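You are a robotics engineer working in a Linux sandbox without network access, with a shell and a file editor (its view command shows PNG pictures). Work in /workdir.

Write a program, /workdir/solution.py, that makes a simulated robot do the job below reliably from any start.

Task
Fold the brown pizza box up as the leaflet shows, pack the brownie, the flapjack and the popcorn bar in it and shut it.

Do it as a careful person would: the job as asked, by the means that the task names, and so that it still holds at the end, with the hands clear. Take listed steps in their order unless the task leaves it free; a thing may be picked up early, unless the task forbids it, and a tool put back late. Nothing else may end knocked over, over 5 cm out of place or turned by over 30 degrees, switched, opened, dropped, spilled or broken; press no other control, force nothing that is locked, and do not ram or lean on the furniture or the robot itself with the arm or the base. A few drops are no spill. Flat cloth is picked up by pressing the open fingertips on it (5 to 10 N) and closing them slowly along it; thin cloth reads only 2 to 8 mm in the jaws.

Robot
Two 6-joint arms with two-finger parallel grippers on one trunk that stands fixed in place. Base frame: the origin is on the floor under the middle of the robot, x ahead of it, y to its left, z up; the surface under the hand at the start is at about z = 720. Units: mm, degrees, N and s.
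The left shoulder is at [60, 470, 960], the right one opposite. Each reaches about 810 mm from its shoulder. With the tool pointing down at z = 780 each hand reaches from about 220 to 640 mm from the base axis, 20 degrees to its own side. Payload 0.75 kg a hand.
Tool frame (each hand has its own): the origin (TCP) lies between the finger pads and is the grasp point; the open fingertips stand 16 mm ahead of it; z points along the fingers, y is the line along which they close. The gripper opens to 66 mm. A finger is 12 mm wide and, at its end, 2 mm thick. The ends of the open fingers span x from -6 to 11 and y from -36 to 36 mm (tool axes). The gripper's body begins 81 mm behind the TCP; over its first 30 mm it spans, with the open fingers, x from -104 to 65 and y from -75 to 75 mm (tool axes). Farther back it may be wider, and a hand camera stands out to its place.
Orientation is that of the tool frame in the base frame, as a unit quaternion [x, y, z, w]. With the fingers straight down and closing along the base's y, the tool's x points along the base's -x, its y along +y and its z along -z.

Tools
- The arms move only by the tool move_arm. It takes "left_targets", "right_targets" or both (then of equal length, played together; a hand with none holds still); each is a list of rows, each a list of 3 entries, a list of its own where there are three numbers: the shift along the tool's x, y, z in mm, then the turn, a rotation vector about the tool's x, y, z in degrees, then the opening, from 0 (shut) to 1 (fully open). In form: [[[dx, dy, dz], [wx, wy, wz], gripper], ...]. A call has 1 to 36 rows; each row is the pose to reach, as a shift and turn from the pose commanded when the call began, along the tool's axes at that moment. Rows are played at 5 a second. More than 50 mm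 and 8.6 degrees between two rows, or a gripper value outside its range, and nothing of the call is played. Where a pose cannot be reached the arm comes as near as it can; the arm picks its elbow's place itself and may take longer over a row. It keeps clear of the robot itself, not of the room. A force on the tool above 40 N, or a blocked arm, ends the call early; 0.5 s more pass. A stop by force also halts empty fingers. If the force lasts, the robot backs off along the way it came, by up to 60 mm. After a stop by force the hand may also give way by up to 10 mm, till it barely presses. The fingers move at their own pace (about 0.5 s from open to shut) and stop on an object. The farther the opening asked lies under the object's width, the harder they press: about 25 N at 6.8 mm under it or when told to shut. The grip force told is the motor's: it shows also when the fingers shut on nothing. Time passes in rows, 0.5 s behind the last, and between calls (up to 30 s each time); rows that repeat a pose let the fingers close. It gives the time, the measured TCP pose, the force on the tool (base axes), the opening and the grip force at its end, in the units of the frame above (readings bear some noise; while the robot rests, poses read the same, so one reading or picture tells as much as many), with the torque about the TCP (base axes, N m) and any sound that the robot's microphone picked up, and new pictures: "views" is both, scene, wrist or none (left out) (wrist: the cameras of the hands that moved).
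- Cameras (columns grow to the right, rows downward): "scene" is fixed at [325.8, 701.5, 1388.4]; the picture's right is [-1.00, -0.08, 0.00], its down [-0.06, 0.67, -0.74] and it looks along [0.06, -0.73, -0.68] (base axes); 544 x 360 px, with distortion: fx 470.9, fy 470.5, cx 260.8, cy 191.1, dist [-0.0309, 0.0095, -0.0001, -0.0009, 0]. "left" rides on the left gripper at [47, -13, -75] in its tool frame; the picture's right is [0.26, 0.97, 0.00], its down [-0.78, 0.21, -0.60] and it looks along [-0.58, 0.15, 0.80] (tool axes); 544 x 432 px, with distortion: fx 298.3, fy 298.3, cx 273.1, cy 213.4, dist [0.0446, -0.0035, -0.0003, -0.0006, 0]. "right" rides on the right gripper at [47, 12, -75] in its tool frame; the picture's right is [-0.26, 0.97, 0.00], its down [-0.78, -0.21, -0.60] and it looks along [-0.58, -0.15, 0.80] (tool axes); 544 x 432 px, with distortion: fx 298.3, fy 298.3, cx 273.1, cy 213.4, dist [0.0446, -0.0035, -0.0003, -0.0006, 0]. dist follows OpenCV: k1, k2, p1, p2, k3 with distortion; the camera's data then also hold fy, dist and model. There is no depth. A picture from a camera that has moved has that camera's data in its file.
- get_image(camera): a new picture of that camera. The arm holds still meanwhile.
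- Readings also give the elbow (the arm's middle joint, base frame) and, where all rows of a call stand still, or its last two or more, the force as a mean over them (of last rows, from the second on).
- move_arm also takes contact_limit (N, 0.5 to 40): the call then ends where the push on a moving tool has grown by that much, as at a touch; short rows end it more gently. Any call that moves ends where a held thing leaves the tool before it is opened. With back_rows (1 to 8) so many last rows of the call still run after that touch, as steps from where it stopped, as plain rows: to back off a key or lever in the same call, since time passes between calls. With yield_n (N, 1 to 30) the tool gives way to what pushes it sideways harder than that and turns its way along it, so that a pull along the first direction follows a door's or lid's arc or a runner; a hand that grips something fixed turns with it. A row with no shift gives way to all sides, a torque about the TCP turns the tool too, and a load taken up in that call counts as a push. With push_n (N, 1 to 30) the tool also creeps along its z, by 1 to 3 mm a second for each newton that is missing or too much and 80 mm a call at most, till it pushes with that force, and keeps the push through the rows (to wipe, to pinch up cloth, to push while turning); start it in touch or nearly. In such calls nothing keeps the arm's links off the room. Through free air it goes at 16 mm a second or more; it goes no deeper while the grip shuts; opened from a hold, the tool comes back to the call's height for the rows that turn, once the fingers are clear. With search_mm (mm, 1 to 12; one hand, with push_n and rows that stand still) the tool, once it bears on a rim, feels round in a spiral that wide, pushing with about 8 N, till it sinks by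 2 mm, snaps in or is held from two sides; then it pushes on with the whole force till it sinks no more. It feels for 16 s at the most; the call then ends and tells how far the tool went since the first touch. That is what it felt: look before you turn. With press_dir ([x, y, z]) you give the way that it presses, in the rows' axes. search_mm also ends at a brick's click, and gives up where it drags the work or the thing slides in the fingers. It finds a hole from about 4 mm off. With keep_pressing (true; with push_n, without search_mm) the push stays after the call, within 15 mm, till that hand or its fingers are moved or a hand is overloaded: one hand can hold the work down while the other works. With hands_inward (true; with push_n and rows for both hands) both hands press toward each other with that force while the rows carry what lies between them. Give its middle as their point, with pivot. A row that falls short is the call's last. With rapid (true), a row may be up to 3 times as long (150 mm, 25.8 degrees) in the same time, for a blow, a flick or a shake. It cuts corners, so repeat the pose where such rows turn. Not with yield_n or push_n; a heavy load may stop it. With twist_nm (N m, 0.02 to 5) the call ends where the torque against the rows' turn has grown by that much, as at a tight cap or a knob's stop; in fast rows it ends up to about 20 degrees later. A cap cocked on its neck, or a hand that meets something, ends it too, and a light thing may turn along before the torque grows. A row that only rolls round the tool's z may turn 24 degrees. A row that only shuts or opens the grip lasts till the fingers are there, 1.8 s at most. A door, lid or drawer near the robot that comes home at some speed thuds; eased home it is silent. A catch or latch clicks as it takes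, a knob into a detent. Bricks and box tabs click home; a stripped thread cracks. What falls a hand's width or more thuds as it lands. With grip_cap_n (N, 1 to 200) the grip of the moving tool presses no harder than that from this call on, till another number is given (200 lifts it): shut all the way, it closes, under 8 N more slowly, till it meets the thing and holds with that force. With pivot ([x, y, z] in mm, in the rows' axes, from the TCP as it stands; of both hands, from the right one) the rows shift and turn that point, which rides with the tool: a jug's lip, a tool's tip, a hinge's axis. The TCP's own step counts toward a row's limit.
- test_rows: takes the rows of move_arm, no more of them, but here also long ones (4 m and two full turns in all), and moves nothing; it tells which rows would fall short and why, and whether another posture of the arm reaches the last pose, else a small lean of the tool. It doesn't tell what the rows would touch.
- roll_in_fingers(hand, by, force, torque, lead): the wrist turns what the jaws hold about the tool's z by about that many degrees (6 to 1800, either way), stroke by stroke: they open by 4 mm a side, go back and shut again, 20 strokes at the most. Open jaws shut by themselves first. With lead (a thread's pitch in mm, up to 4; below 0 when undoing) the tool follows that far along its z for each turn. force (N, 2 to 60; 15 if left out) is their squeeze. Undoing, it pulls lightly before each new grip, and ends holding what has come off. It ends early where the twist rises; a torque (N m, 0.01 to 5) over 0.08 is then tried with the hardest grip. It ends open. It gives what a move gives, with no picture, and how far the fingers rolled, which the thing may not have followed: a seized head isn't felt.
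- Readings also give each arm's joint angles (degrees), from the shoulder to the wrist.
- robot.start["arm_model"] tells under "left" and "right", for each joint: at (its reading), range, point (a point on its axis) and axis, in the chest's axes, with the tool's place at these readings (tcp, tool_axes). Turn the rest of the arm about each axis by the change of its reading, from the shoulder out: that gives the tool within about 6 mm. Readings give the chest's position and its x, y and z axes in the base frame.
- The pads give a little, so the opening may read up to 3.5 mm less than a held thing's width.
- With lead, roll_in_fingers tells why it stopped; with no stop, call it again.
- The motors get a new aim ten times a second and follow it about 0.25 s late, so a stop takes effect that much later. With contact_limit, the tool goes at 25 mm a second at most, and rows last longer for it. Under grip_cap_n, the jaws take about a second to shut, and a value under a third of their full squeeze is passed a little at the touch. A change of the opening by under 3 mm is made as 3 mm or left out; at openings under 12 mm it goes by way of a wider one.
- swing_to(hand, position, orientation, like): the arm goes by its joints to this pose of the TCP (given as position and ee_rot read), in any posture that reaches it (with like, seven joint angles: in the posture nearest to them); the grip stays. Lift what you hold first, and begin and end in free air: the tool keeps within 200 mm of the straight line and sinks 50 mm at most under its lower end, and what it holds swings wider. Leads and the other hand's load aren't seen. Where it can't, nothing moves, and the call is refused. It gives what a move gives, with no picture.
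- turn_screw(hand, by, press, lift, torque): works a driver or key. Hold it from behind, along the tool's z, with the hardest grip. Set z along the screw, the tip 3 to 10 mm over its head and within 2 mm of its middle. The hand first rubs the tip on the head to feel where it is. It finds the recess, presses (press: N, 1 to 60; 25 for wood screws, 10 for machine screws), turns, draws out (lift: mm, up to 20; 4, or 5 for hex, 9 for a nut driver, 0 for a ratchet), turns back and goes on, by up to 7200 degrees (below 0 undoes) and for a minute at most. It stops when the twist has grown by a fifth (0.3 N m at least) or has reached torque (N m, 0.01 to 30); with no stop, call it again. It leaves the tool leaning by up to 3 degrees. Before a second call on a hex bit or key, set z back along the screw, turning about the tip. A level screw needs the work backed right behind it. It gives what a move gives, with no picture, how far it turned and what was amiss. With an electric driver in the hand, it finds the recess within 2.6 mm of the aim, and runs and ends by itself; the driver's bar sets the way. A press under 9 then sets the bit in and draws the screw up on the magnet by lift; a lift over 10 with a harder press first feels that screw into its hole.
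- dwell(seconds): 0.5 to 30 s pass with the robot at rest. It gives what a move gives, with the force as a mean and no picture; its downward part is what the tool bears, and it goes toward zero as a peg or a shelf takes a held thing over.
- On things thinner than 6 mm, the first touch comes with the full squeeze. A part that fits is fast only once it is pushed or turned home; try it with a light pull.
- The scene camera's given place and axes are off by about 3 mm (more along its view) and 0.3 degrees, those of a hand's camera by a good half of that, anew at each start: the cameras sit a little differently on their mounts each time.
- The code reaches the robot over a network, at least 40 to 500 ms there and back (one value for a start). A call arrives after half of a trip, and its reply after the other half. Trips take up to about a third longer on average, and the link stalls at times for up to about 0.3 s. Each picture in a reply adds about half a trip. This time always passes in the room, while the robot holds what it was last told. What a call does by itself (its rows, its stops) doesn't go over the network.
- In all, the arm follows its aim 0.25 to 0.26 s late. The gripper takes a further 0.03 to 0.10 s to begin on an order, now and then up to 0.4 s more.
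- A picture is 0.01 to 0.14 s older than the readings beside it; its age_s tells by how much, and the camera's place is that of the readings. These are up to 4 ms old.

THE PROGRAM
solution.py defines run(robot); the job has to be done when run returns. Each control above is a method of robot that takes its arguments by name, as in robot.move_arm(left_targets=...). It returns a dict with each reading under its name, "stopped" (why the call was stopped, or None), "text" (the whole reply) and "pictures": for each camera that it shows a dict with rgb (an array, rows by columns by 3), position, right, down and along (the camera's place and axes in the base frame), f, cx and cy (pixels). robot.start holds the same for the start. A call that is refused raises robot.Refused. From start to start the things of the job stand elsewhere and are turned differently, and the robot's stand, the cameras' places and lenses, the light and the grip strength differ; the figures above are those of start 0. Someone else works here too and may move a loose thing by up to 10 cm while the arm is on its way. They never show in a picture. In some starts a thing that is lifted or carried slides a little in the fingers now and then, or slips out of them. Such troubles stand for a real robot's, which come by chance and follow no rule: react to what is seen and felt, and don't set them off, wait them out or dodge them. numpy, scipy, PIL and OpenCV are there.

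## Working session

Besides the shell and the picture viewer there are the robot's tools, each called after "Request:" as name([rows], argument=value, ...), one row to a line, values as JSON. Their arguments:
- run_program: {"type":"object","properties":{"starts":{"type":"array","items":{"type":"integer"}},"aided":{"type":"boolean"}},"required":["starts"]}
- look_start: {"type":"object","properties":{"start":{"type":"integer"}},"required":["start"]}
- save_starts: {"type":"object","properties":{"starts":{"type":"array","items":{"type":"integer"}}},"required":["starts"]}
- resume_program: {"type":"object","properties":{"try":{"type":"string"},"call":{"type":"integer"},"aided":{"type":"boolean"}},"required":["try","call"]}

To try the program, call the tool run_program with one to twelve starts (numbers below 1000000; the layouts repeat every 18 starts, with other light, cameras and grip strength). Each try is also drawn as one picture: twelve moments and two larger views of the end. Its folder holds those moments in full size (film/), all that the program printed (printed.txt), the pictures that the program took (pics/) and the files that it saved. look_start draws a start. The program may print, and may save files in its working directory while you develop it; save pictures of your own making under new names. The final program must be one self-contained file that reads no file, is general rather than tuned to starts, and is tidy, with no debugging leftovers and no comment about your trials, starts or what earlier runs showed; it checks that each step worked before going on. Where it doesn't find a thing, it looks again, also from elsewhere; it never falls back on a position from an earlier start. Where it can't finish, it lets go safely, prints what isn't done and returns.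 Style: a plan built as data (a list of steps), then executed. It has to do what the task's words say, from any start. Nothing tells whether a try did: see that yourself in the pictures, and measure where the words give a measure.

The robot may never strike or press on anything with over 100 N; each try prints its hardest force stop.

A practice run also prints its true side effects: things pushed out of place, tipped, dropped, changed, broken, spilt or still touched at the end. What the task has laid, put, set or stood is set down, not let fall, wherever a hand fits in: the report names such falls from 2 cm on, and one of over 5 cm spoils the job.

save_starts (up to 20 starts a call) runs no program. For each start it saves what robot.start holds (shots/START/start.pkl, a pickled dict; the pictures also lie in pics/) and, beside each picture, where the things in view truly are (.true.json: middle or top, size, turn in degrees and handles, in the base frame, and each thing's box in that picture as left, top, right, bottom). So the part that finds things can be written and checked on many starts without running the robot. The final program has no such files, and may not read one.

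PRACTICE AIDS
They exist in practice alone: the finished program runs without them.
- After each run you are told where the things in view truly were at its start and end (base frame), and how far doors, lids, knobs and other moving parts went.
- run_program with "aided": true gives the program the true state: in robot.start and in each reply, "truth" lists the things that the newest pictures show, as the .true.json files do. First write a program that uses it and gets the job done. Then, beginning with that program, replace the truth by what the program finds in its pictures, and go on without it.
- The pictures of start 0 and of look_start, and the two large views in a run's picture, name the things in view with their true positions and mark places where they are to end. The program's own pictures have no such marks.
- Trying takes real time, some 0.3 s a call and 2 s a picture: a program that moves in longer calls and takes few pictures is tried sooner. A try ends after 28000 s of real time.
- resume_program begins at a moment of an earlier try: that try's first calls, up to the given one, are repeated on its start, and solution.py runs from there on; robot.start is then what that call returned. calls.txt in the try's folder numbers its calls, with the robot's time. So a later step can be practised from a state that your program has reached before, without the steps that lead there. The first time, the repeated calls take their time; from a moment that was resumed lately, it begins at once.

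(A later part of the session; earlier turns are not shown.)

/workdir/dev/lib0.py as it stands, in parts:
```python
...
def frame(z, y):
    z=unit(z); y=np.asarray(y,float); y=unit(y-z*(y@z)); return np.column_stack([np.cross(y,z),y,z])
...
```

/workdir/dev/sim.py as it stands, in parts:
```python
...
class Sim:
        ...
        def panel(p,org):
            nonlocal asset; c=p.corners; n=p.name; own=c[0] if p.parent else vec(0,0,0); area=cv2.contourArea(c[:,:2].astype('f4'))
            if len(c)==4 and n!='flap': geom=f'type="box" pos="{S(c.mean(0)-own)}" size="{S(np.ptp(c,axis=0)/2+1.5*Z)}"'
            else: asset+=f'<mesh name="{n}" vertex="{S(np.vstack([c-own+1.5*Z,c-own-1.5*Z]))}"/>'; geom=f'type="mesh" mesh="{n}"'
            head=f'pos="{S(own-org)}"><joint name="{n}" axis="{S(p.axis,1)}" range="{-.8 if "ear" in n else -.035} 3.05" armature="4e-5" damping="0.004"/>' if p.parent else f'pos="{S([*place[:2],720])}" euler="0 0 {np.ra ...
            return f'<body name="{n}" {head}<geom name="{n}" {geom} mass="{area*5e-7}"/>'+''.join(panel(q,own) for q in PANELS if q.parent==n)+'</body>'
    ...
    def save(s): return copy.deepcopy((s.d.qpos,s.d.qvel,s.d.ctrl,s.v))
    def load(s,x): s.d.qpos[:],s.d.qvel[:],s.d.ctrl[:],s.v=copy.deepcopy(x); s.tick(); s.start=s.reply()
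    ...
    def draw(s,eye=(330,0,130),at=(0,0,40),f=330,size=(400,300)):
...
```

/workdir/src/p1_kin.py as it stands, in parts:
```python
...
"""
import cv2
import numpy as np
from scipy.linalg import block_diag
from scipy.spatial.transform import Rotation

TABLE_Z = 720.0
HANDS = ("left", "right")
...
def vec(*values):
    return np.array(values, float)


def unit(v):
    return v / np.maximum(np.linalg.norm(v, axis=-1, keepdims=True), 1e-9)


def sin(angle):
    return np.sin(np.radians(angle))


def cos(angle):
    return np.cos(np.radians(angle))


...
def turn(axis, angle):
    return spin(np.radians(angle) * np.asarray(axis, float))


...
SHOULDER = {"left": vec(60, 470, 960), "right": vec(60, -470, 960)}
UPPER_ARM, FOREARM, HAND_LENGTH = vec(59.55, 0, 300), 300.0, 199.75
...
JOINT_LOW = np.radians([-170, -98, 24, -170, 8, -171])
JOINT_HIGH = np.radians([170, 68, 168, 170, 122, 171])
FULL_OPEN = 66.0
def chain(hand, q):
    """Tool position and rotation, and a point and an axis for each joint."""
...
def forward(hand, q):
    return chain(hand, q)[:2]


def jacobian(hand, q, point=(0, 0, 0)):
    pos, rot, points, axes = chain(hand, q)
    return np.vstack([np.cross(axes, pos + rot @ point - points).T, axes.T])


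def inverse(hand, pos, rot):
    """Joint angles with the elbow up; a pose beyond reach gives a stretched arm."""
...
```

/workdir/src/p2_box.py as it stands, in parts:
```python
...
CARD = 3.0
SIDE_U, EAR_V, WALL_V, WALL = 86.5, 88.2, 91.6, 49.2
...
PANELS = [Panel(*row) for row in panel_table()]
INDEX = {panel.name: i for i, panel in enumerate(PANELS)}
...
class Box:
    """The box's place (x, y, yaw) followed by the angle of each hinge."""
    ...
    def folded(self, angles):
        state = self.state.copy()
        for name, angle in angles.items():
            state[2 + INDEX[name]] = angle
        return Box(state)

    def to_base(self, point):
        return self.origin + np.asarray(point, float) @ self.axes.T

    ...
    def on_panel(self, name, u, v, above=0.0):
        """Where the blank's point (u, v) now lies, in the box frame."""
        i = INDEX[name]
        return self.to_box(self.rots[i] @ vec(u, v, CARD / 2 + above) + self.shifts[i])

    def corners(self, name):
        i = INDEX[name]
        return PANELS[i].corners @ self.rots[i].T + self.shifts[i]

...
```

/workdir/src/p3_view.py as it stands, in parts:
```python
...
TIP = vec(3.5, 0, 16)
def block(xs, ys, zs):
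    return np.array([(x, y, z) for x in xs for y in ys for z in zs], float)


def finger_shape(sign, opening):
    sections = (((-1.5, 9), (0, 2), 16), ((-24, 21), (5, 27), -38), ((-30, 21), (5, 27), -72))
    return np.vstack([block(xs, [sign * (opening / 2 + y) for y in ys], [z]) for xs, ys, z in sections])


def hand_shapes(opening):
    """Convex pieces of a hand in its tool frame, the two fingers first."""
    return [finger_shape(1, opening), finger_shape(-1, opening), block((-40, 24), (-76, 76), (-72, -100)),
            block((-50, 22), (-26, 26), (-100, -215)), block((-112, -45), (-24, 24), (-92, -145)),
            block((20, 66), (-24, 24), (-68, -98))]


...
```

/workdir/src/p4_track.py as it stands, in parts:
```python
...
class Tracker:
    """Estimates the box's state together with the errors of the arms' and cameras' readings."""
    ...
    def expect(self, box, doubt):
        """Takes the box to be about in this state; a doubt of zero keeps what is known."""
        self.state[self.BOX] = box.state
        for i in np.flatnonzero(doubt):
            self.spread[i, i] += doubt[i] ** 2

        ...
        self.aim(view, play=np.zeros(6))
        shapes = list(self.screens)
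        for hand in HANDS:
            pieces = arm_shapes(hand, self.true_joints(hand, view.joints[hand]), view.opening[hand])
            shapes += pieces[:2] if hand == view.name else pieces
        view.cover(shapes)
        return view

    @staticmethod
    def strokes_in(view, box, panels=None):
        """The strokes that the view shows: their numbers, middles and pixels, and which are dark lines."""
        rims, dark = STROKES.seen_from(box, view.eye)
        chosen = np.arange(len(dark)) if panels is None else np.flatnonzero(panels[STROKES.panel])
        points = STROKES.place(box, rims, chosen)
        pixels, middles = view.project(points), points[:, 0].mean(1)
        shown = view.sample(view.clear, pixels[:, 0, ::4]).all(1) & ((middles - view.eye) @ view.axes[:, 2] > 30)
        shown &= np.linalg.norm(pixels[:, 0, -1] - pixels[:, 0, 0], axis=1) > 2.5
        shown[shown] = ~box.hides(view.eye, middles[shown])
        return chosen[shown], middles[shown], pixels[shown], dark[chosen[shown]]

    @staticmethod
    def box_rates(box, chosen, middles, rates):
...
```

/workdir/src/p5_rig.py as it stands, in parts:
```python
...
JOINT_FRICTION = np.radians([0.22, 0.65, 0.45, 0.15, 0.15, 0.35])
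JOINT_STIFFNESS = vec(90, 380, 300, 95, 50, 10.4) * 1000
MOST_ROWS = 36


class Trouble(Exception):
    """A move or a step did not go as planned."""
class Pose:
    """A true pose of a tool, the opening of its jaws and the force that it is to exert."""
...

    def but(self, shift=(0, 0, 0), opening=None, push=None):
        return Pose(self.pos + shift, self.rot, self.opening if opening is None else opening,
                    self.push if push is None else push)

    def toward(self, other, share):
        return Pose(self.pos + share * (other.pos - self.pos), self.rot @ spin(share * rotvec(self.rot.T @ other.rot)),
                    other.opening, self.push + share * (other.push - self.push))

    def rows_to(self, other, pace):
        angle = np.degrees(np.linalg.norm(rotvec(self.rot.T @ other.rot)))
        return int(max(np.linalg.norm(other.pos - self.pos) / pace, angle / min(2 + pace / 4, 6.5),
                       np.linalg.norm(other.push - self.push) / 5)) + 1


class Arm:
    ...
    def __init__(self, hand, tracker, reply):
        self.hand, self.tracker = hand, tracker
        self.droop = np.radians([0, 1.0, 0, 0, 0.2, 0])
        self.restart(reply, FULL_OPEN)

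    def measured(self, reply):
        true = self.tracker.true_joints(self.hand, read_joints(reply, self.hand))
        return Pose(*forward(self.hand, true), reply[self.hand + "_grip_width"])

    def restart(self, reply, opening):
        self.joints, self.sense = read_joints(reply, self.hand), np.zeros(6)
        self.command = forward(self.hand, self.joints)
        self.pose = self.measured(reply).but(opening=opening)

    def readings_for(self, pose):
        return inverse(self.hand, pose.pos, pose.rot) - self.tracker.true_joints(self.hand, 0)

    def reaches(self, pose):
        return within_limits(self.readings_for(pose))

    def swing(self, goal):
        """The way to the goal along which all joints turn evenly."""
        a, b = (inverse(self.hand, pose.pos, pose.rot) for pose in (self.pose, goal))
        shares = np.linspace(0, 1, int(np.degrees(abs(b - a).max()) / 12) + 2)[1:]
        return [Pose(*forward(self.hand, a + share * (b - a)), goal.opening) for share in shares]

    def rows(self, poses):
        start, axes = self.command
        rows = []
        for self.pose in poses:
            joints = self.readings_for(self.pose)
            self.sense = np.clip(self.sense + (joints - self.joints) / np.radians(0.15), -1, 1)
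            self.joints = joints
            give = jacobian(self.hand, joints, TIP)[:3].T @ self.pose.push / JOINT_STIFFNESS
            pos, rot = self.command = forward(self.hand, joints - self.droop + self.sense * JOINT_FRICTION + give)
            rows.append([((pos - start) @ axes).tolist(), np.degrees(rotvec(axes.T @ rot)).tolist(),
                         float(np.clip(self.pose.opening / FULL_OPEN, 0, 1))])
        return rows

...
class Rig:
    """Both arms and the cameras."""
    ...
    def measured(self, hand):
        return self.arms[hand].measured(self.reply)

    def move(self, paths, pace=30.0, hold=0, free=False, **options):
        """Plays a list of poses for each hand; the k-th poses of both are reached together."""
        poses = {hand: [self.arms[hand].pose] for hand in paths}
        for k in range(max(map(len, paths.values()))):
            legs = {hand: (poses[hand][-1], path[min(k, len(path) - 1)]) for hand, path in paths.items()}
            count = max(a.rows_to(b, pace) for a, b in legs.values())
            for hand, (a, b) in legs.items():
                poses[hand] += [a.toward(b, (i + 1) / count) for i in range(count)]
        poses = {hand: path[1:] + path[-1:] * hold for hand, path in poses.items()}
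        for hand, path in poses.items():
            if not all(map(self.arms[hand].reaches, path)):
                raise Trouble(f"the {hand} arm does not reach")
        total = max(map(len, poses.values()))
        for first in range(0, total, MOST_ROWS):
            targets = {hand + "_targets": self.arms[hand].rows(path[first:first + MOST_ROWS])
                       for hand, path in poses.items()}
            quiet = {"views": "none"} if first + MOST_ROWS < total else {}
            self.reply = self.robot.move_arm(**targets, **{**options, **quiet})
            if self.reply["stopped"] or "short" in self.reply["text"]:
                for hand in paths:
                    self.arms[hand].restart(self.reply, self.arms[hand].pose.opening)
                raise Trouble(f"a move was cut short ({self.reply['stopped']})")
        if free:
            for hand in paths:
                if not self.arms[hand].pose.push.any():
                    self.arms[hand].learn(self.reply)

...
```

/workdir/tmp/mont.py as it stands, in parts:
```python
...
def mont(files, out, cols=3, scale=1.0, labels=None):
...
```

```bash
cd /workdir && python3 - <<'E'
s=open('src/p5_rig.py').read()
s=s.replace('''JOINT_STIFFNESS = vec(90, 380, 300, 95, 50, 10.4) * 1000
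MOST_ROWS = 36
''','''JOINT_STIFFNESS = vec(85, 360, 290, 85, 50, 10.4) * 1000
FRICTION_TORQUE = vec(0.6, 2.0, 2.8, 0, 0, 0) * 1000
MOST_ROWS, MOST_READ_FORCE = 36, 30.0
''')
s=s.replace('''            give = jacobian(self.hand, joints, TIP)[:3].T @ self.pose.push / JOINT_STIFFNESS
''','''            levers, push = jacobian(self.hand, joints, TIP)[:3].T, self.pose.push
            drag = np.linalg.pinv(levers) @ (self.sense * FRICTION_TORQUE)
            while np.linalg.norm(push + drag) > self.most_force and np.linalg.norm(push) > 10:
                push = 0.95 * push
            give = levers @ push / JOINT_STIFFNESS
''')
s=s.replace('''        self.hand, self.tracker = hand, tracker
        self.droop''','''        self.hand, self.tracker, self.most_force = hand, tracker, MOST_READ_FORCE
        self.droop''')
s=s.replace('''                    self.arms[hand].restart(self.reply, self.arms[hand].pose.opening)
''','''                    self.arms[hand].stopped(self.reply)
''')
s=s.replace('''    def readings_for(self, pose):''','''    def stopped(self, reply):
        self.most_force = max(self.most_force - 1.5, 24)
        self.restart(reply, self.pose.opening)

    def readings_for(self, pose):''')
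a=s.index('    def swing(self, goal):'); b=s.index('    def rows(self, poses):')
s=s[:a]+'''    def leeway(self, pose):
        """Degrees to the nearest limit of a joint."""
        q = self.readings_for(pose)
        return np.degrees(min((q - JOINT_LOW).min(), (JOINT_HIGH - q).min()))

    def swing(self, start, goal):
        """The way to the goal along which all joints turn evenly."""
        a, b = (inverse(self.hand, pose.pos, pose.rot) for pose in (start, goal))
        shares = np.linspace(0, 1, int(np.degrees(abs(b - a).max()) / 12) + 2)[1:]
        return [Pose(*forward(self.hand, a + share * (b - a)), goal.opening) for share in shares]

'''+s[b:]
s=s.replace('''    def but(self, shift''','''    @staticmethod
    def at(box, tip, rot, opening, push=(0, 0, 0)):
        """The pose with the point between the fingertips at `tip`; all is given in the box frame."""
        return Pose(box.to_base(tip - rot @ TIP), box.axes @ rot, opening, box.axes @ push)

    def but(self, shift''')
open('src/p5_rig.py','w').write(s)
s=open('src/p1_kin.py').read()
s=s.replace('''import cv2
import numpy as np
from scipy.linalg import block_diag
''','''from collections import namedtuple
from itertools import product

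import cv2
import numpy as np
from scipy.linalg import block_diag
from scipy.spatial import ConvexHull, cKDTree
''')
open('src/p1_kin.py','w').write(s)
E
cat > src/p6_plan.py <<'E'
# ------------------------------------------------- keeping clear of things

def fill(corners, step):
    """Points spread over a flat convex polygon and along its rim."""
    rim = np.vstack([np.linspace(a, b, int(np.linalg.norm(b - a) / step) + 1, endpoint=False)
                     for a, b in zip(corners, np.roll(corners, -1, 0))])
    middle = rim.mean(0)
    rings = int(np.linalg.norm(rim - middle, axis=1).min() / (1.5 * step))
    return np.vstack([rim] + [middle + (k + 0.5) / (rings + 0.5) * (rim[::2] - middle) for k in range(rings)])


def wires(shape, step=20.0):
    """Points along the lines that join a shape's corners."""
    return np.vstack([np.linspace(a, b, int(np.linalg.norm(b - a) / step) + 2)
                      for i, a in enumerate(shape) for b in shape[:i] if np.isclose(a, b).sum() == 2] + [shape])


PANEL_POINTS = [fill(panel.corners, 15) for panel in PANELS]
BODY_BLOCKS = np.array([(shape.min(0), shape.max(0)) for shape in hand_shapes(0)[2:]])
BODY_POINTS = np.unique(np.vstack([wires(shape) for shape in hand_shapes(0)[2:]]), axis=0)
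FINGER_FACES = np.unique(ConvexHull(finger_shape(1, 0)).equations.round(4), axis=0)
PLATFORM = fill(np.array([(x, y, 835) for x, y in ((130, -560), (190, -560), (190, 560), (130, 560))]), 18)


def box_points(box):
    return np.vstack([points @ rot.T + shift for points, rot, shift in zip(PANEL_POINTS, box.rots, box.shifts)])


def arm_points(hand, pose):
    _, _, joints, axes = chain(hand, inverse(hand, pose.pos, pose.rot))
    around = 40 * np.array([axes[1], np.cross(axes[1], axes[3])])
    forearm = np.linspace(joints[2], joints[3], 8)[:, None] + np.vstack([around, -around])
    local = np.vstack([BODY_POINTS, *hand_shapes(pose.opening)[:2]])
    return np.vstack([pose.pos + local @ pose.rot.T, *forearm])


def clearance(hand, pose, points, fingers=True):
    """The distance, up to 60 mm, between the points and the arm in this pose."""
    local = (points - pose.pos) @ pose.rot
    local = local[(abs(local - (-23, 0, -100)) < (150, 136, 176)).all(1)]
    outside = np.maximum(np.maximum(BODY_BLOCKS[:, :1] - local, local - BODY_BLOCKS[:, 1:]), 0)
    gap = np.sqrt((outside ** 2).sum(2).min(initial=3600))
    if fingers:
        local[:, 1] = abs(local[:, 1]) - pose.opening / 2
        gap = (local @ FINGER_FACES[:, :3].T + FINGER_FACES[:, 3]).max(1).min(initial=gap)
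    elbow, wrist = chain(hand, inverse(hand, pose.pos, pose.rot))[2][2:4]
    high = points[points[:, 2] > wrist[2] - 100] - wrist
    along = np.clip(high @ (elbow - wrist) / FOREARM ** 2, 0, 1)
    return (np.linalg.norm(high - along[:, None] * (elbow - wrist), axis=1) - 45).min(initial=gap)


class Room:
    """What stands around the box: points to keep the arms from, and the table that it takes up."""

    def __init__(self, surfaces, last_y):
        self.points, self.last_y = np.vstack([PLATFORM, *surfaces]), last_y
        fence = np.linspace((0, last_y - 110, 0), (900, last_y - 110, 0), 90)
        self.taken = cKDTree(np.vstack([fence, *surfaces])[:, :2])

    def gap(self, box):
        return self.taken.query(box_points(box)[:, :2], distance_upper_bound=60)[0].min()

    def ease(self, arm, poses, card, other=(), least=-np.inf):
        """How freely the arm takes these poses; from 1 on it has all the room that it should have."""
        ease = min(arm.leeway(pose) for pose in poses) / 6
        for pose in poses:
            if ease <= least:
                break
            ease = min(ease, clearance(arm.hand, pose, self.points) / 10, (pose.pos[1] - self.last_y) / 10,
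                       clearance(arm.hand, pose, card, fingers=False) / 6,
                       ((BODY_POINTS @ pose.rot[2]).min() + pose.pos[2] - TABLE_Z) / 10,
                       clearance(arm.hand, pose, other) / 30 if len(other) else ease)
        return ease


def raised(hand, pose, height):
    """The pose lifted to at least this height, and drawn in if that takes it beyond reach."""
    pose = pose.but(Z * max(TABLE_Z + height - pose.pos[2], 0), push=(0, 0, 0))
    while inverse(hand, pose.pos, pose.rot)[2] < JOINT_LOW[2] + np.radians(5):
        pose = pose.but(5 * unit(SHOULDER[hand] - pose.pos) * (1, 1, 0))
    return pose


def route(arm, goal, points):
    """A way through free air to the goal, or None."""
    ends = np.array([arm.pose.pos, goal.pos])
    needed = np.array([clearance(arm.hand, pose, points) for pose in (arm.pose, goal)]) - 4
    for height in (0, 120, 180, 250, 330):
        start, end = raised(arm.hand, arm.pose, height), raised(arm.hand, goal, height)
        for stops in ([start, end], [start, parked(arm.hand), end]):
            way = [start] + [pose for a, b in zip(stops, stops[1:]) for pose in arm.swing(a, b)] + [goal]
            poses = (a.toward(b, share) for a, b in zip([arm.pose] + way, way)
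                     for share in np.linspace(0, 1, a.rows_to(b, 25) + 1)[1:])
            if all(arm.reaches(pose) and clearance(arm.hand, pose, points)
                   > min(25, *(needed + 0.2 * np.maximum(np.linalg.norm(ends - pose.pos, axis=1) - 60, 0)))
                   for pose in poses):
                return way
    return None


def hand_rot(closing, lean=0.0, toward=0.0):
    """Fingers down and closing along one bearing, the hand then leaning toward another."""
    y = vec(cos(closing), sin(closing), 0)
    return turn(vec(-sin(toward), cos(toward), 0), lean) @ np.column_stack([np.cross(Z, y), y, -Z])


def parked(hand):
    if hand == "left":
        return Pose(vec(310, 300, 960), hand_rot(15), FULL_OPEN)
    return Pose(vec(330, -480, 1000), hand_rot(165), FULL_OPEN)


E
cat > src/p7_fold.py <<'E'
# -------------------------------------------------------------- manoeuvres

def rest_angle(bent):
    """The angle that a crease springs back to."""
    return max(0.6 * (bent - 14), 0)


def bend_for(rest):
    return 14 + rest / 0.6


Way = namedtuple("Way", "ease hand how hold")


def other_hand(hand):
    return HANDS[hand == "left"]


class Manoeuvre:
    """A piece of work for one hand, which can be done in several ways.

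    choices() lists the ways, best first; poses() gives the poses of one of them, beginning with the
    one from which the hand looks. `holds` names places where the other hand may pin the box down.
    """
    holds = ()
    tries = 6


class Hold(Manoeuvre):
    """Shut fingers pin the bottom to the table."""

    def __init__(self, hand, places):
        self.hand, self.places = hand, places

    def choices(self, box):
        away = -90 if self.hand == "left" else 90
        for place, lean, off, closing in product(self.places, (20, 36), (0, 35, -35), (90, -90, 0, 180)):
            yield self.hand, (place, hand_rot(away + off + closing, lean, away + off))

    def poses(self, box, place, rot):
        return [Pose.at(box, vec(*place, 90), rot, FULL_OPEN), Pose.at(box, vec(*place, 20), rot, 0),
                Pose.at(box, vec(*place, CARD), rot, 0), Pose.at(box, vec(*place, CARD), rot, 0, -18 * Z)]


class Carry(Manoeuvre):
    """Slides the box over the table by a side that already stands."""

    def __init__(self, place):
        self.place = place

    def choices(self, box):
        for lean, hand, side, v, closing in product((0, 20, 32), HANDS[::-1], ("far side", "near side"),
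                                                    (50, 0, -50), (180, 0)):
            if box[side] > 70:
                yield hand, (side, v, hand_rot(closing, lean, -90 if hand == "left" else 90))

    def stages(self, box):
        return [Box(np.r_[place, box.state[3:]]) for place in np.linspace(box.state[:3], self.place, 6)]

    def poses(self, box, side, v, rot):
        tip = vec(PANELS[INDEX[side]].corners[0, 0], v, 22)
        return ([Pose.at(box, tip + 70 * Z, rot, 40), Pose.at(box, tip, rot, 40)]
                + [Pose.at(stage, tip + 2 * Z, rot, 0) for stage in self.stages(box)])

    def perform(self, job, hand, how):
        _, down, *way = self.poses(job.box, *how)
        job.rig.move({hand: [down]}, pace=15)
        job.rig.move({hand: [down.but(opening=0)]}, hold=2, grip_cap_n=200)
        job.rig.move({hand: way}, pace=12)
        job.rig.tracker.expect(self.stages(job.box)[-1], [0])
        job.rig.move({hand: [way[-1].but(opening=40)]}, hold=1)
        job.finish(hand, [raised(hand, way[-1].but(opening=40), 110)], {})


class Crease(Manoeuvre):
    """One fingertip pins the card behind a crease. The hand rolls about it and closes, so that the
    other finger takes the panel's edge up and over. Each stroke leaves the panel standing higher."""
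    tries = 16
    TILT, ROLL, PRESS = 1.8, 35.0, 20.0

    def __init__(self, hinges, wanted, most_bend):
        self.hinges, self.wanted, self.most_bend = hinges, wanted, most_bend
        panels = [PANELS[INDEX[name]] for name in hinges]
        self.out = panels[0].outward[-1]
        reach = panels[-1].corners @ self.out
        self.width = reach.max() - np.mean([panel.corners[0] @ self.out for panel in panels])
        self.middle = panels[-1].corners[reach > reach.max() - 1].mean(0) - self.width * self.out + CARD / 2 * Z

    def angle(self, box):
        return sum(box[name] for name in self.hinges)

    def done(self, job):
        return self.angle(job.box) >= self.wanted

    def stroke(self, start):
        """How far behind the crease the pin stands, and the panel's angle, the roll and the opening in turn."""
        start = start if start > 4 else 0
        behind = FULL_OPEN - 3.5 - self.width * (cos(start) - 0.05 * sin(start))
        behind, roll, stages = min(behind, self.width + 3), -self.TILT, []
        for angle in start + np.r_[0, 1.3, 2.6, 5, 9, np.arange(15, self.most_bend - start + 3, 6)]:
            edge = vec(behind, -CARD / 2) + turn(Z, angle)[:2, :2] @ (self.width, -CARD / 2)
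            if not stages:
                grip = edge @ (-sin(roll), cos(roll))
            depth = np.interp(angle - start, (0, 50), (grip, min(grip, 12)))
            for _ in range(4):
                tip = edge - depth * vec(cos(max(angle, 90 + roll)), sin(max(angle, 90 + roll)))
                roll = min(np.degrees(np.arctan2(tip[1], tip[0])), self.ROLL)
            opening = edge @ (cos(roll), sin(roll)) - 0.1 * edge @ (-sin(roll), cos(roll))
            if opening < 0 and edge[1] > 12:
                break
            if angle - roll > 84:
                opening = (behind * sin(angle) + CARD / 2 * (1 - cos(angle))) / sin(angle - roll)
            stages.append((angle, roll, opening))
            if roll == self.ROLL and angle - roll < 42:
                break
        return behind, stages

    def choices(self, box):
        for along, hand, flip in product((0, 20, -20, 40, -40), HANDS[::-1], (1, -1)):
            if len(self.hinges) == 1 or abs(along) <= 20:
                yield hand, (along, flip)

    def pose(self, box, how, behind, roll, opening, press=0.0):
        along, flip = how
        sideways = np.cross(Z, self.out)
        rot = turn(sideways, -roll) @ np.column_stack([flip * sideways, flip * self.out, -Z])
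        pin = self.middle + along * sideways - behind * self.out - Z
        return Pose.at(box, pin + opening / 2 * flip * rot[:, 1], rot, opening, -press * Z)

    def poses(self, box, *how):
        behind, stages = self.stroke(self.angle(box))
        down = self.pose(box, how, behind, -self.TILT, FULL_OPEN)
        return ([down.but(Z * (35 + self.width * sin(min(self.angle(box), 90)))), down]
                + [self.pose(box, how, behind, roll, opening) for _, roll, opening in stages[:3:-3]])

    def perform(self, job, hand, how):
        box, rig, start = job.box, job.rig, self.angle(job.box)
        behind, stages = self.stroke(start)
        down = self.pose(box, how, behind, -self.TILT, FULL_OPEN)
        way = [self.pose(box, how, behind, roll, opening, self.PRESS).but(opening=max(opening - 6, 0))
               for _, roll, opening in stages]
        rolled = 1 + int(np.argmax([roll for _, roll, _ in stages]))
        rig.move({hand: [down.but(12 * Z)]}, pace=15, free=True)
        rig.move({hand: [down, down.but(push=way[0].push)]}, pace=6, hold=1)
        if stages[-1][0] < 90:
            way = [pose.but(opening=0) for pose in way]
        rig.move({hand: [way[0]] * 4 + way[1:3]}, grip_cap_n=6)
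        rig.move({hand: way[3:rolled]}, pace=8, grip_cap_n=11)
        if rig.measured(hand).opening < min(stages[rolled - 1][2] - 25, 2):
            job.finish(hand, [rig.arms[hand].pose.but(push=(0, 0, 0)), down.but(80 * Z, opening=0), down.but(85 * Z)],
                       self.expected(start, rest_angle(stages[rolled - 1][0])))
            return
        if way[rolled:]:
            rig.move({hand: way[rolled:]}, pace=8, hold=40 if start > 60 else 4, grip_cap_n=16)
        rest = rest_angle(stages[-1][0])
        back = [self.pose(box, how, behind, roll, min(opening + 6, FULL_OPEN), self.PRESS / 2)
                for angle, roll, opening in stages[::-2] if angle > rest - 8]
        loose = Pose(back[-1].pos, back[-1].rot, back[-1].opening)
        job.finish(hand, back + [loose, loose.but(Z * (35 + self.width * sin(rest)))], self.expected(start, rest))

    def expected(self, start, rest):
        count = len(self.hinges)
        return {name: ((start - 6) / count, (max(start, rest) + 12) / count) for name in self.hinges}


class Ear(Manoeuvre):
    """Shut fingers sweep an ear round until it nearly touches its side."""

    def __init__(self, name):
        self.name = name
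        self.signs = np.r_[np.sign(PANELS[INDEX[name]].corners[0, :2]), 1]
        self.holds = [(u * self.signs[0], v * self.signs[1]) for u, v in ((-20, -30), (-40, -50), (20, -50), (-40, 0))]

    def done(self, job):
        return job.box[self.name] >= 74

    def choices(self, box):
        hand, away = ("left", -90) if self.signs[1] < 0 else ("right", 90)
        for lean, off, closing in product((8, 20, 30), (0, 40, -40), (90, -90, 0, 180)):
            yield hand, (hand_rot(away + off + closing, lean, away + off),)

    def poses(self, box, rot):
        section = (block((-11, 13), (-12, 12), [-6]) - TIP) @ rot.T
        poses = []
        for angle in np.linspace(box[self.name] - 16, bend_for(84), 14):
            stage = box.folded({self.name: angle})
            rim, face = (stage.on_panel(self.name, *self.signs[:2] * (134, EAR_V + 30), above) for above in (0, 1))
            inward = face - rim
            tip = rim + 22 * rot[:, 2]
            tip -= inward * (max((section @ inward).max(), 4) + (tip - rim) @ inward + CARD / 2)
            poses.append(Pose.at(box, tip, rot, 0, inward * 1.5 * bool(poses)))
        return [poses[0].but(60 * Z, opening=FULL_OPEN)] + poses

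    def perform(self, job, hand, how):
        above, *way = self.poses(job.box, *how)
        job.rig.move({hand: [above.but(opening=0)] * 3 + way[:1]}, pace=15, free=True)
        job.rig.move({hand: way}, pace=8, hold=2)
        back = [pose.but(push=(0, 0, 0)) for pose in way[:-8:-1]]
        job.finish(hand, back + [raised(hand, back[-1], 110), raised(hand, back[-1].but(opening=FULL_OPEN), 115)],
                   {self.name: (job.box[self.name] - 5, 110)})


class Lock(Manoeuvre):
    """One finger lifts the front and pushes the inner wall over and down, the other backs the front
    wall; a squeeze of the double wall then sends the tabs home."""
    holds = [(0, 45), (35, 45), (-35, 45)]
    HINGES = ("front", "top", "inner")

    def done(self, job):
        return min(job.box[name] for name in self.HINGES) > 78

    def choices(self, box):
        for pitch, u, flip in product((0, 12, 24), (0, 20, -20), (90, -90)):
            yield "left", (u, flip, pitch)

    def poses(self, box, u, flip, pitch):
        start = [box[name] for name in self.HINGES]
        bent = np.maximum((70, 32, 32), start)
        stages = np.vstack([np.linspace(start, bent, 8), np.linspace(bent, (92, 48, 48), 6)[1:],
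                            np.linspace((92, 48, 48), (90, 90, 90), 10)[1:]])
        poses = []
        for angles in stages:
            stage, slope = box.folded(dict(zip(self.HINGES, angles))), angles.sum()
            lean = np.interp(slope, (205, 265), (28, 0))
            rot = turn(X, lean) @ hand_rot(flip, pitch)
            face = max(slope, 115 - lean)
            depth = np.interp(slope, (180, 270), (15, 18))
            tip = stage.on_panel("inner", u, -192.7, -CARD / 2) - depth * vec(0, -cos(face), sin(face))
            opening = np.clip((tip[1] + WALL_V + CARD / 2) / cos(lean), 14, FULL_OPEN)
            opening = max(opening, np.interp(slope, (120, 160, 185), (14, 50, 40)) * (slope < 185))
            tip -= (opening / 2 + 2 * (slope < 170)) * vec(0, cos(lean), sin(lean))
            push = np.interp(slope, (50, 150, 210, 270), (3, 3, 6, 0)) * vec(0, max(sin(slope), 0.3), cos(slope))
            poses.append(Pose.at(box, tip, rot, opening, push))
        before = poses[0].but(-10 * box.axes[:, 1], push=(0, 0, 0))
        return [before.but(60 * Z, opening=FULL_OPEN), before] + poses

    def perform(self, job, hand, how):
        rig = job.rig
        above, before, *way = self.poses(job.box, *how)
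        rig.move({hand: [above.but(opening=before.opening)] * 3 + [before]}, pace=15, free=True, grip_cap_n=200)
        rig.move({hand: way}, pace=6)
        squeeze = way[-1].but(opening=0, push=(0, 0, 0))
        rig.move({hand: [squeeze]}, hold=5)
        loose = squeeze.but(opening=30)
        job.finish(hand, [loose] * 3 + [raised(hand, loose, 100), raised(hand, loose.but(opening=FULL_OPEN), 130)],
                   {name: (10, 95) for name in self.HINGES})


E
cat > src/p9_job.py <<'E'
# ------------------------------------------------------------------ the job

BEST_PLACE = vec(375, -50, 182)


class Job:
    """Carries out manoeuvres: chooses how, brings the box and the hands into place, and looks."""

    def __init__(self, robot):
        self.rig, self.room = Rig(robot), None

    @property
    def box(self):
        return self.rig.tracker.box

    def choose(self, manoeuvre, box, enough=1.0, least=0.5, other=()):
        """The first way with enough ease, else the easiest."""
        card, best = box_points(box), None
        for hand, how in manoeuvre.choices(box):
            poses, hold = manoeuvre.poses(box, *how), None
            poses = poses[:2] + poses[:1:-max(len(poses) // 7, 1)]
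            ease = self.room.ease(self.rig.arms[hand], poses, card, other, least)
            if ease > least and manoeuvre.holds:
                swept = np.vstack([arm_points(hand, pose) for pose in poses])
                hold = self.choose(Hold(other_hand(hand), manoeuvre.holds), box, enough, least, swept)
                ease = min(ease, hold.ease) if hold else least
            if ease > least:
                best, least = Way(ease, hand, how, hold), ease
                if ease >= enough:
                    break
        return best

    def make_room(self, manoeuvre):
        """Slides the box to the nearest good place at which the manoeuvre can be done."""
        box = self.box
        places = BEST_PLACE + np.array(list(product(range(-100, 126, 20), range(-220, 101, 25), range(-24, 25, 8))))
        weights = (1.3, 1, 3)
        costs = (np.linalg.norm((places - BEST_PLACE) * weights, axis=1)
                 + 0.2 * np.linalg.norm((places - box.state[:3]) * weights, axis=1))
        needed = np.linspace(min(self.room.gap(box) - 4, 14), 18, 6)
        for ease in (1.3, 0.8):
            for place in places[np.argsort(costs)]:
                carry = Carry(place)
                stages = carry.stages(box)
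                if (all(self.room.gap(stage) > gap for stage, gap in zip(stages[::-1], needed[::-1]))
                        and self.choose(manoeuvre, stages[-1], ease, ease) and self.choose(carry, box)):
                    return self.attempt(carry)
        raise Trouble("there is no room for it")

    def travel(self, hand, goal):
        """Takes a hand through free air, parking the other if that is in the way."""
        other = self.rig.arms[other_hand(hand)]
        fixed = np.vstack([self.room.points, box_points(self.box)])
        points = np.vstack([fixed, arm_points(other.hand, other.pose)])
        clear = clearance(hand, goal, arm_points(other.hand, other.pose)) > 12
        way = route(self.rig.arms[hand], goal, points) if clear else None
        if way is None:
            aside = route(other, parked(other.hand), np.vstack([fixed, arm_points(hand, self.rig.arms[hand].pose)]))
            way = route(self.rig.arms[hand], goal, np.vstack([fixed, arm_points(other.hand, parked(other.hand))]))
            if not (aside and way):
                raise Trouble(f"the {hand} hand finds no free way")
            self.rig.move({other.hand: aside}, free=True)
        self.rig.move({hand: way}, free=True, grip_cap_n=200)

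    def attempt(self, manoeuvre):
        way = self.choose(manoeuvre, self.box)
        if way is None:
            return self.make_room(manoeuvre)
        other, hold = other_hand(way.hand), Hold(other_hand(way.hand), manoeuvre.holds)
        poses = manoeuvre.poses(self.box, *way.how)
        if way.hold:
            self.travel(other, hold.poses(self.box, *way.hold.how)[0])
        elif min(clearance(way.hand, pose, arm_points(other, self.rig.arms[other].pose)) for pose in poses) < 40:
            self.travel(other, parked(other))
        self.travel(way.hand, poses[0])
        self.look(HANDS if way.hold else [way.hand], {}, slid=3)
        if np.linalg.norm(manoeuvre.poses(self.box, *way.how)[1].pos - poses[1].pos) > 10:
            return None
        if way.hold:
            _, *down = hold.poses(self.box, *way.hold.how)
            self.rig.move({other: down[:1]}, pace=15, free=True)
            self.rig.move({other: down[1:]}, pace=6)
        return manoeuvre.perform(self, way.hand, way.how)

    def finish(self, hand, way, ranges):
        """Withdraws both hands and sees where the box is and where, within these ranges, its hinges are."""
        self.rig.move({hand: way}, pace=14, free=True)
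        other = self.rig.arms[other_hand(hand)]
        cameras = [hand]
        if other.pose.push.any():
            up = raised(other.hand, other.pose, 105)
            self.rig.move({other.hand: [other.pose.but(push=(0, 0, 0)), up, up.but(opening=FULL_OPEN)]},
                          pace=20, hold=1, free=True)
            cameras.append(other.hand)
        self.look(cameras, ranges, slid=20)

    def carry_out(self, manoeuvre):
        for _ in range(manoeuvre.tries):
            if manoeuvre.done(self):
                return True
            self.attempt(manoeuvre)
        return manoeuvre.done(self)


PLAN = [
    ("fold the far side up", Crease(["far side"], 84, 155)),
    ("fold the near side up", Crease(["near side"], 84, 155)),
    ("fold the far back ear in", Ear("far back ear")),
    ("fold the near back ear in", Ear("near back ear")),
    ("fold the far front ear in", Ear("far front ear")),
    ("fold the near front ear in", Ear("near front ear")),
    ("lift the front's edge", Crease(["top", "inner"], 40, 110)),
    ("fold the front up, over and down", Lock()),
    ("fold the near wing in", Crease(["near wing"], 89, 175)),
    ("fold the far wing in", Crease(["far wing"], 89, 175)),
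    ("fold the flap in", Crease(["flap"], 87, 170)),
]
E
cat > dev/loc.py <<'E'
# local run: loc.py STARTS [from [to]] [-v] [-p]   (states are cached per step in /tmp/st)
import sys; ARG=sys.argv[1:]
exec(open('/workdir/dev/sim.py').read())
V='-v' in ARG; PIC='-p' in ARG; ARG=[a for a in ARG if a[0]!='-']; os.makedirs('/tmp/st',exist_ok=True); np.set_printoptions(precision=0)
ABB=lambda n:''.join(w[0] for w in n.split()).upper() if ' ' in n else n
def ANG(b,ref=None): return ' '.join(f"{ABB(p.name)}={b[p.name]:.0f}" for p in PANELS[1:] if abs(b[p.name]-(ref[p.name] if ref else 0))>1.5)
exec(open('/workdir/dev/oracle.py').read())
def one(st):
    s=Sim(st); out=[]; ims=[]; a,b=int(ARG[1]) if len(ARG)>1 else 0,int(ARG[2]) if len(ARG)>2 else len(PLAN); s.last_y=box_points(s.box())[:,1].min()-10
    if a: s.load(pickle.load(open(f'/tmp/st/{st}_{a}','rb')))
    job=Job(s); job.sim=s; oracle_survey(job); mv=s.move_arm; ref=[s.box()]
    def move(**k):
        r=mv(**k)
        if V: print(f"   t{r['time']:.0f}",*[f"{h[0]}{len(k[h+'_targets'])} e{(job.rig.arms[h].measured(r).pos-job.rig.arms[h].pose.pos)@job.box.axes} F{r[h+'_wrist_force']@job.box.axes} g{r[h+'_grip_width']:.0f}/{r[h+'_gripper_force']:.0f}" for h in HANDS if h+'_targets' in k],s.box().state[:3],ANG(s.box(),ref[0]),r['stopped'] or '',r['text'][5:])
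        if PIC: ims.append(s.draw(*eval(os.environ.get('EYE','()'))))
        return r
    s.move_arm=move; att=job.attempt
    def attempt(m):
        ref[0]=s.box(); s.hits={}; s.peak[:]=0; n=len(out)
        try: return att(m)
        except Trouble as e: out.append(f'!{e}'); raise
        finally:
            bad=[f'{k[0]}/{k[1]}:{f:.0f}' for k,f in s.hits.items() if f>.3 and not(('finger' in k[0] and k[1][:4] not in('left','righ')) or k[0]=='table' and 'finger' in k[1])]; s.hits={}
            if len(out)==n: out.append((f'carry{s.box().state[:3]}' if isinstance(m,Carry) else ANG(s.box(),ref[0]) or '-')+(' HIT'+str(bad) if bad else ''))
            if V: print(out[-1])
    job.attempt=attempt; t0=time.time(); ok=True
    for i in range(a,b):
        try: ok=job.carry_out(PLAN[i][1])
        except Trouble as e: ok=False
        if not ok: out.append(f'FAILED {i}'); break
        pickle.dump(s.save(),open(f'/tmp/st/{st}_{i+1}','wb'))
    if PIC: mont(ims[-20:],'/workdir/tmp/a.png',4,1,list(map(str,range(20))))
    return f"{st}: {s.v['t']:.0f}s ({time.time()-t0:.0f}) "+', '.join(out)
if 1:
    import multiprocessing as mp; sts=eval(ARG[0]); sts=[sts] if isinstance(sts,int) else list(sts); one.__module__='__main__'
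    for r in (mp.Pool(2).imap(one,sts) if len(sts)>1 else map(one,sts)): print(r,flush=True)
E
cat > dev/oracle.py <<'E'
def measure_mount(v): return None
class View:
    def __init__(s,*a): pass
def oracle_look(job,*a,**k):
    s=job.sim; b=s.box(); n=s.rng.normal(size=Box.SIZE)*np.r_[.7,.7,.15,(abs(b.state[3:])>3)*1.2]; job.rig.tracker.state[:Box.SIZE]=b.state+n
Job.look=oracle_look
def oracle_survey(job):
    s=job.sim; job.look()
    for h in HANDS: job.rig.tracker.state[Tracker.PART[h]]=s.rng.normal(size=6)*vec(.06,.04,.06,.15,.15,.3)
    leaf=vec(*s.leaf[:2],720)+np.array([(-210,-96,0),(210,-96,0),(210,96,265),(-210,96,265)])@turn(Z,s.leaf[2]).T
    tray=vec(*s.tray[:2],748)+np.array([(-80,-110,0),(80,-110,0),(80,110,0),(-80,110,0)])@turn(Z,s.tray[2]).T
    job.room=Room([fill(leaf,15),fill(tray,12)],s.last_y)
E
export OMP_NUM_THREADS=1; timeout 500 python3 dev/loc.py 0 0 1 -v
```

```text
!there is no room for it
0: 0s (49) !there is no room for it, FAILED 0
```

```bash
cd /workdir && cat > tmp/t1.py <<'E'
exec(open('/workdir/dev/sim.py').read()); exec(open('/workdir/dev/oracle.py').read())
s=Sim(0); s.last_y=box_points(s.box())[:,1].min()-10; job=Job(s); job.sim=s; oracle_survey(job); m=PLAN[0][1]
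for a in(0,19,34,65): b,st=m.stroke(a); print(b,np.array(st).round().astype(int).tolist())
for h,how in list(m.choices(job.box))[:2]:
    for p in m.poses(job.box,*how): print(h,p.pos,job.rig.arms[h].leeway(p),clearance(h,p,job.room.points),clearance(h,p,box_points(job.box),False))
E
python3 tmp/t1.py
```

```text
3.0 [[0, -2, 3], [1, -2, 3], [3, -2, 3], [5, -2, 4], [9, -1, 4], [15, -1, 4], [21, 0, 4], [27, 1, 4], [33, 2, 4], [39, 4, 4], [45, 5, 4], [51, 7, 4], [57, 8, 4], [63, 10, 4], [69, 12, 4], [75, 14, 4], [81, 16, 4], [87, 18, 4], [93, 20, 4], [99, 23, 4], [105, 25, 4], [111, 28, 4], [117, 30, 5], [123, 33, 5], [129, 35, 5], [135, 35, 5], [141, 35, 5], [147, 35, 5], [153, 35, 5]]
3.0 [[19, -2, 4], [20, -2, 4], [22, -1, 4], [24, -1, 4], [28, 0, 4], [34, 1, 4], [40, 2, 4], [46, 4, 4], [52, 5, 4], [58, 7, 4], [64, 9, 4], [70, 11, 4], [76, 13, 4], [82, 15, 4], [88, 17, 4], [94, 19, 4], [100, 22, 4], [106, 24, 4], [112, 27, 5], [118, 29, 5], [124, 32, 5], [130, 35, 5], [136, 35, 5], [142, 35, 5], [148, 35, 5], [154, 35, 5]]
3.0 [[34, -2, 4], [35, -2, 4], [37, -1, 4], [39, -1, 4], [43, 0, 4], [49, 2, 4], [55, 4, 4], [61, 5, 4], [67, 7, 4], [73, 9, 4], [79, 11, 4], [85, 13, 4], [91, 15, 4], [97, 18, 4], [103, 20, 4], [109, 22, 5], [115, 25, 5], [121, 27, 5], [127, 30, 5], [133, 32, 5], [139, 34, 5], [145, 35, 5], [151, 35, 5], [157, 35, 5]]
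3.0 [[65, -2, 5], [66, -1, 5], [68, -1, 5], [70, 0, 5], [74, 1, 5], [80, 3, 5], [86, 5, 5], [92, 7, 5], [98, 9, 5], [104, 11, 5], [110, 13, 5], [116, 15, 5], [122, 17, 5], [128, 19, 5], [134, 20, 5], [140, 21, 5], [146, 21, 5], [152, 21, 6]]
right [ 421.7  -101.26  771.96] 22.57849817425384 60.0 60.0
right [ 421.7  -101.26  736.96] 18.586852593875633 60.0 60.0
right [460.97 -90.53 736.47] -16.047238042036007 48.800474148654544 60.0
right [460.97 -90.53 736.47] -16.047257008541266 48.800082940974356 60.0
right [459.8  -90.85 737.02] -15.347822626230709 56.5068468033825 60.0
right [458.24 -91.28 737.51] -14.372249905769351 60.0 60.0
right [456.35 -91.79 737.95] -4.381131659586968 60.0 60.0
right [454.71 -92.24 738.12] 4.01252761224138 60.0 60.0
right [453.37 -92.61 738.12] 8.816649997342706 60.0 60.0
right [452.4  -92.87 738.03] 11.842542096322255 60.0 60.0
right [451.9  -93.01 737.95] 13.462010296709384 60.0 60.0
right [ 423.54 -108.01  771.96] 23.195982220767412 60.0 60.0
right [ 423.54 -108.01  736.96] 19.17779118681296 60.0 60.0
right [462.82 -97.28 736.47] -16.069123233339205 41.74394310737301 60.0
right [462.82 -97.28 736.47] -16.0691422565384 41.743540231220436 60.0
right [461.65 -97.6  737.02] -15.367603720424093 49.523269626226835 60.0
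right [460.08 -98.03 737.51] -14.388982502836615 60.0 60.0
right [458.2  -98.55 737.95] -2.8042588149950345 60.0 60.0
right [456.55 -99.   738.12] 4.944455576680789 60.0 60.0
right [455.21 -99.36 738.12] 9.58540065365459 60.0 60.0
right [454.24 -99.63 738.03] 12.540009569770138 60.0 60.0
right [453.75 -99.76 737.95] 14.127863196476708 60.0 60.0
```

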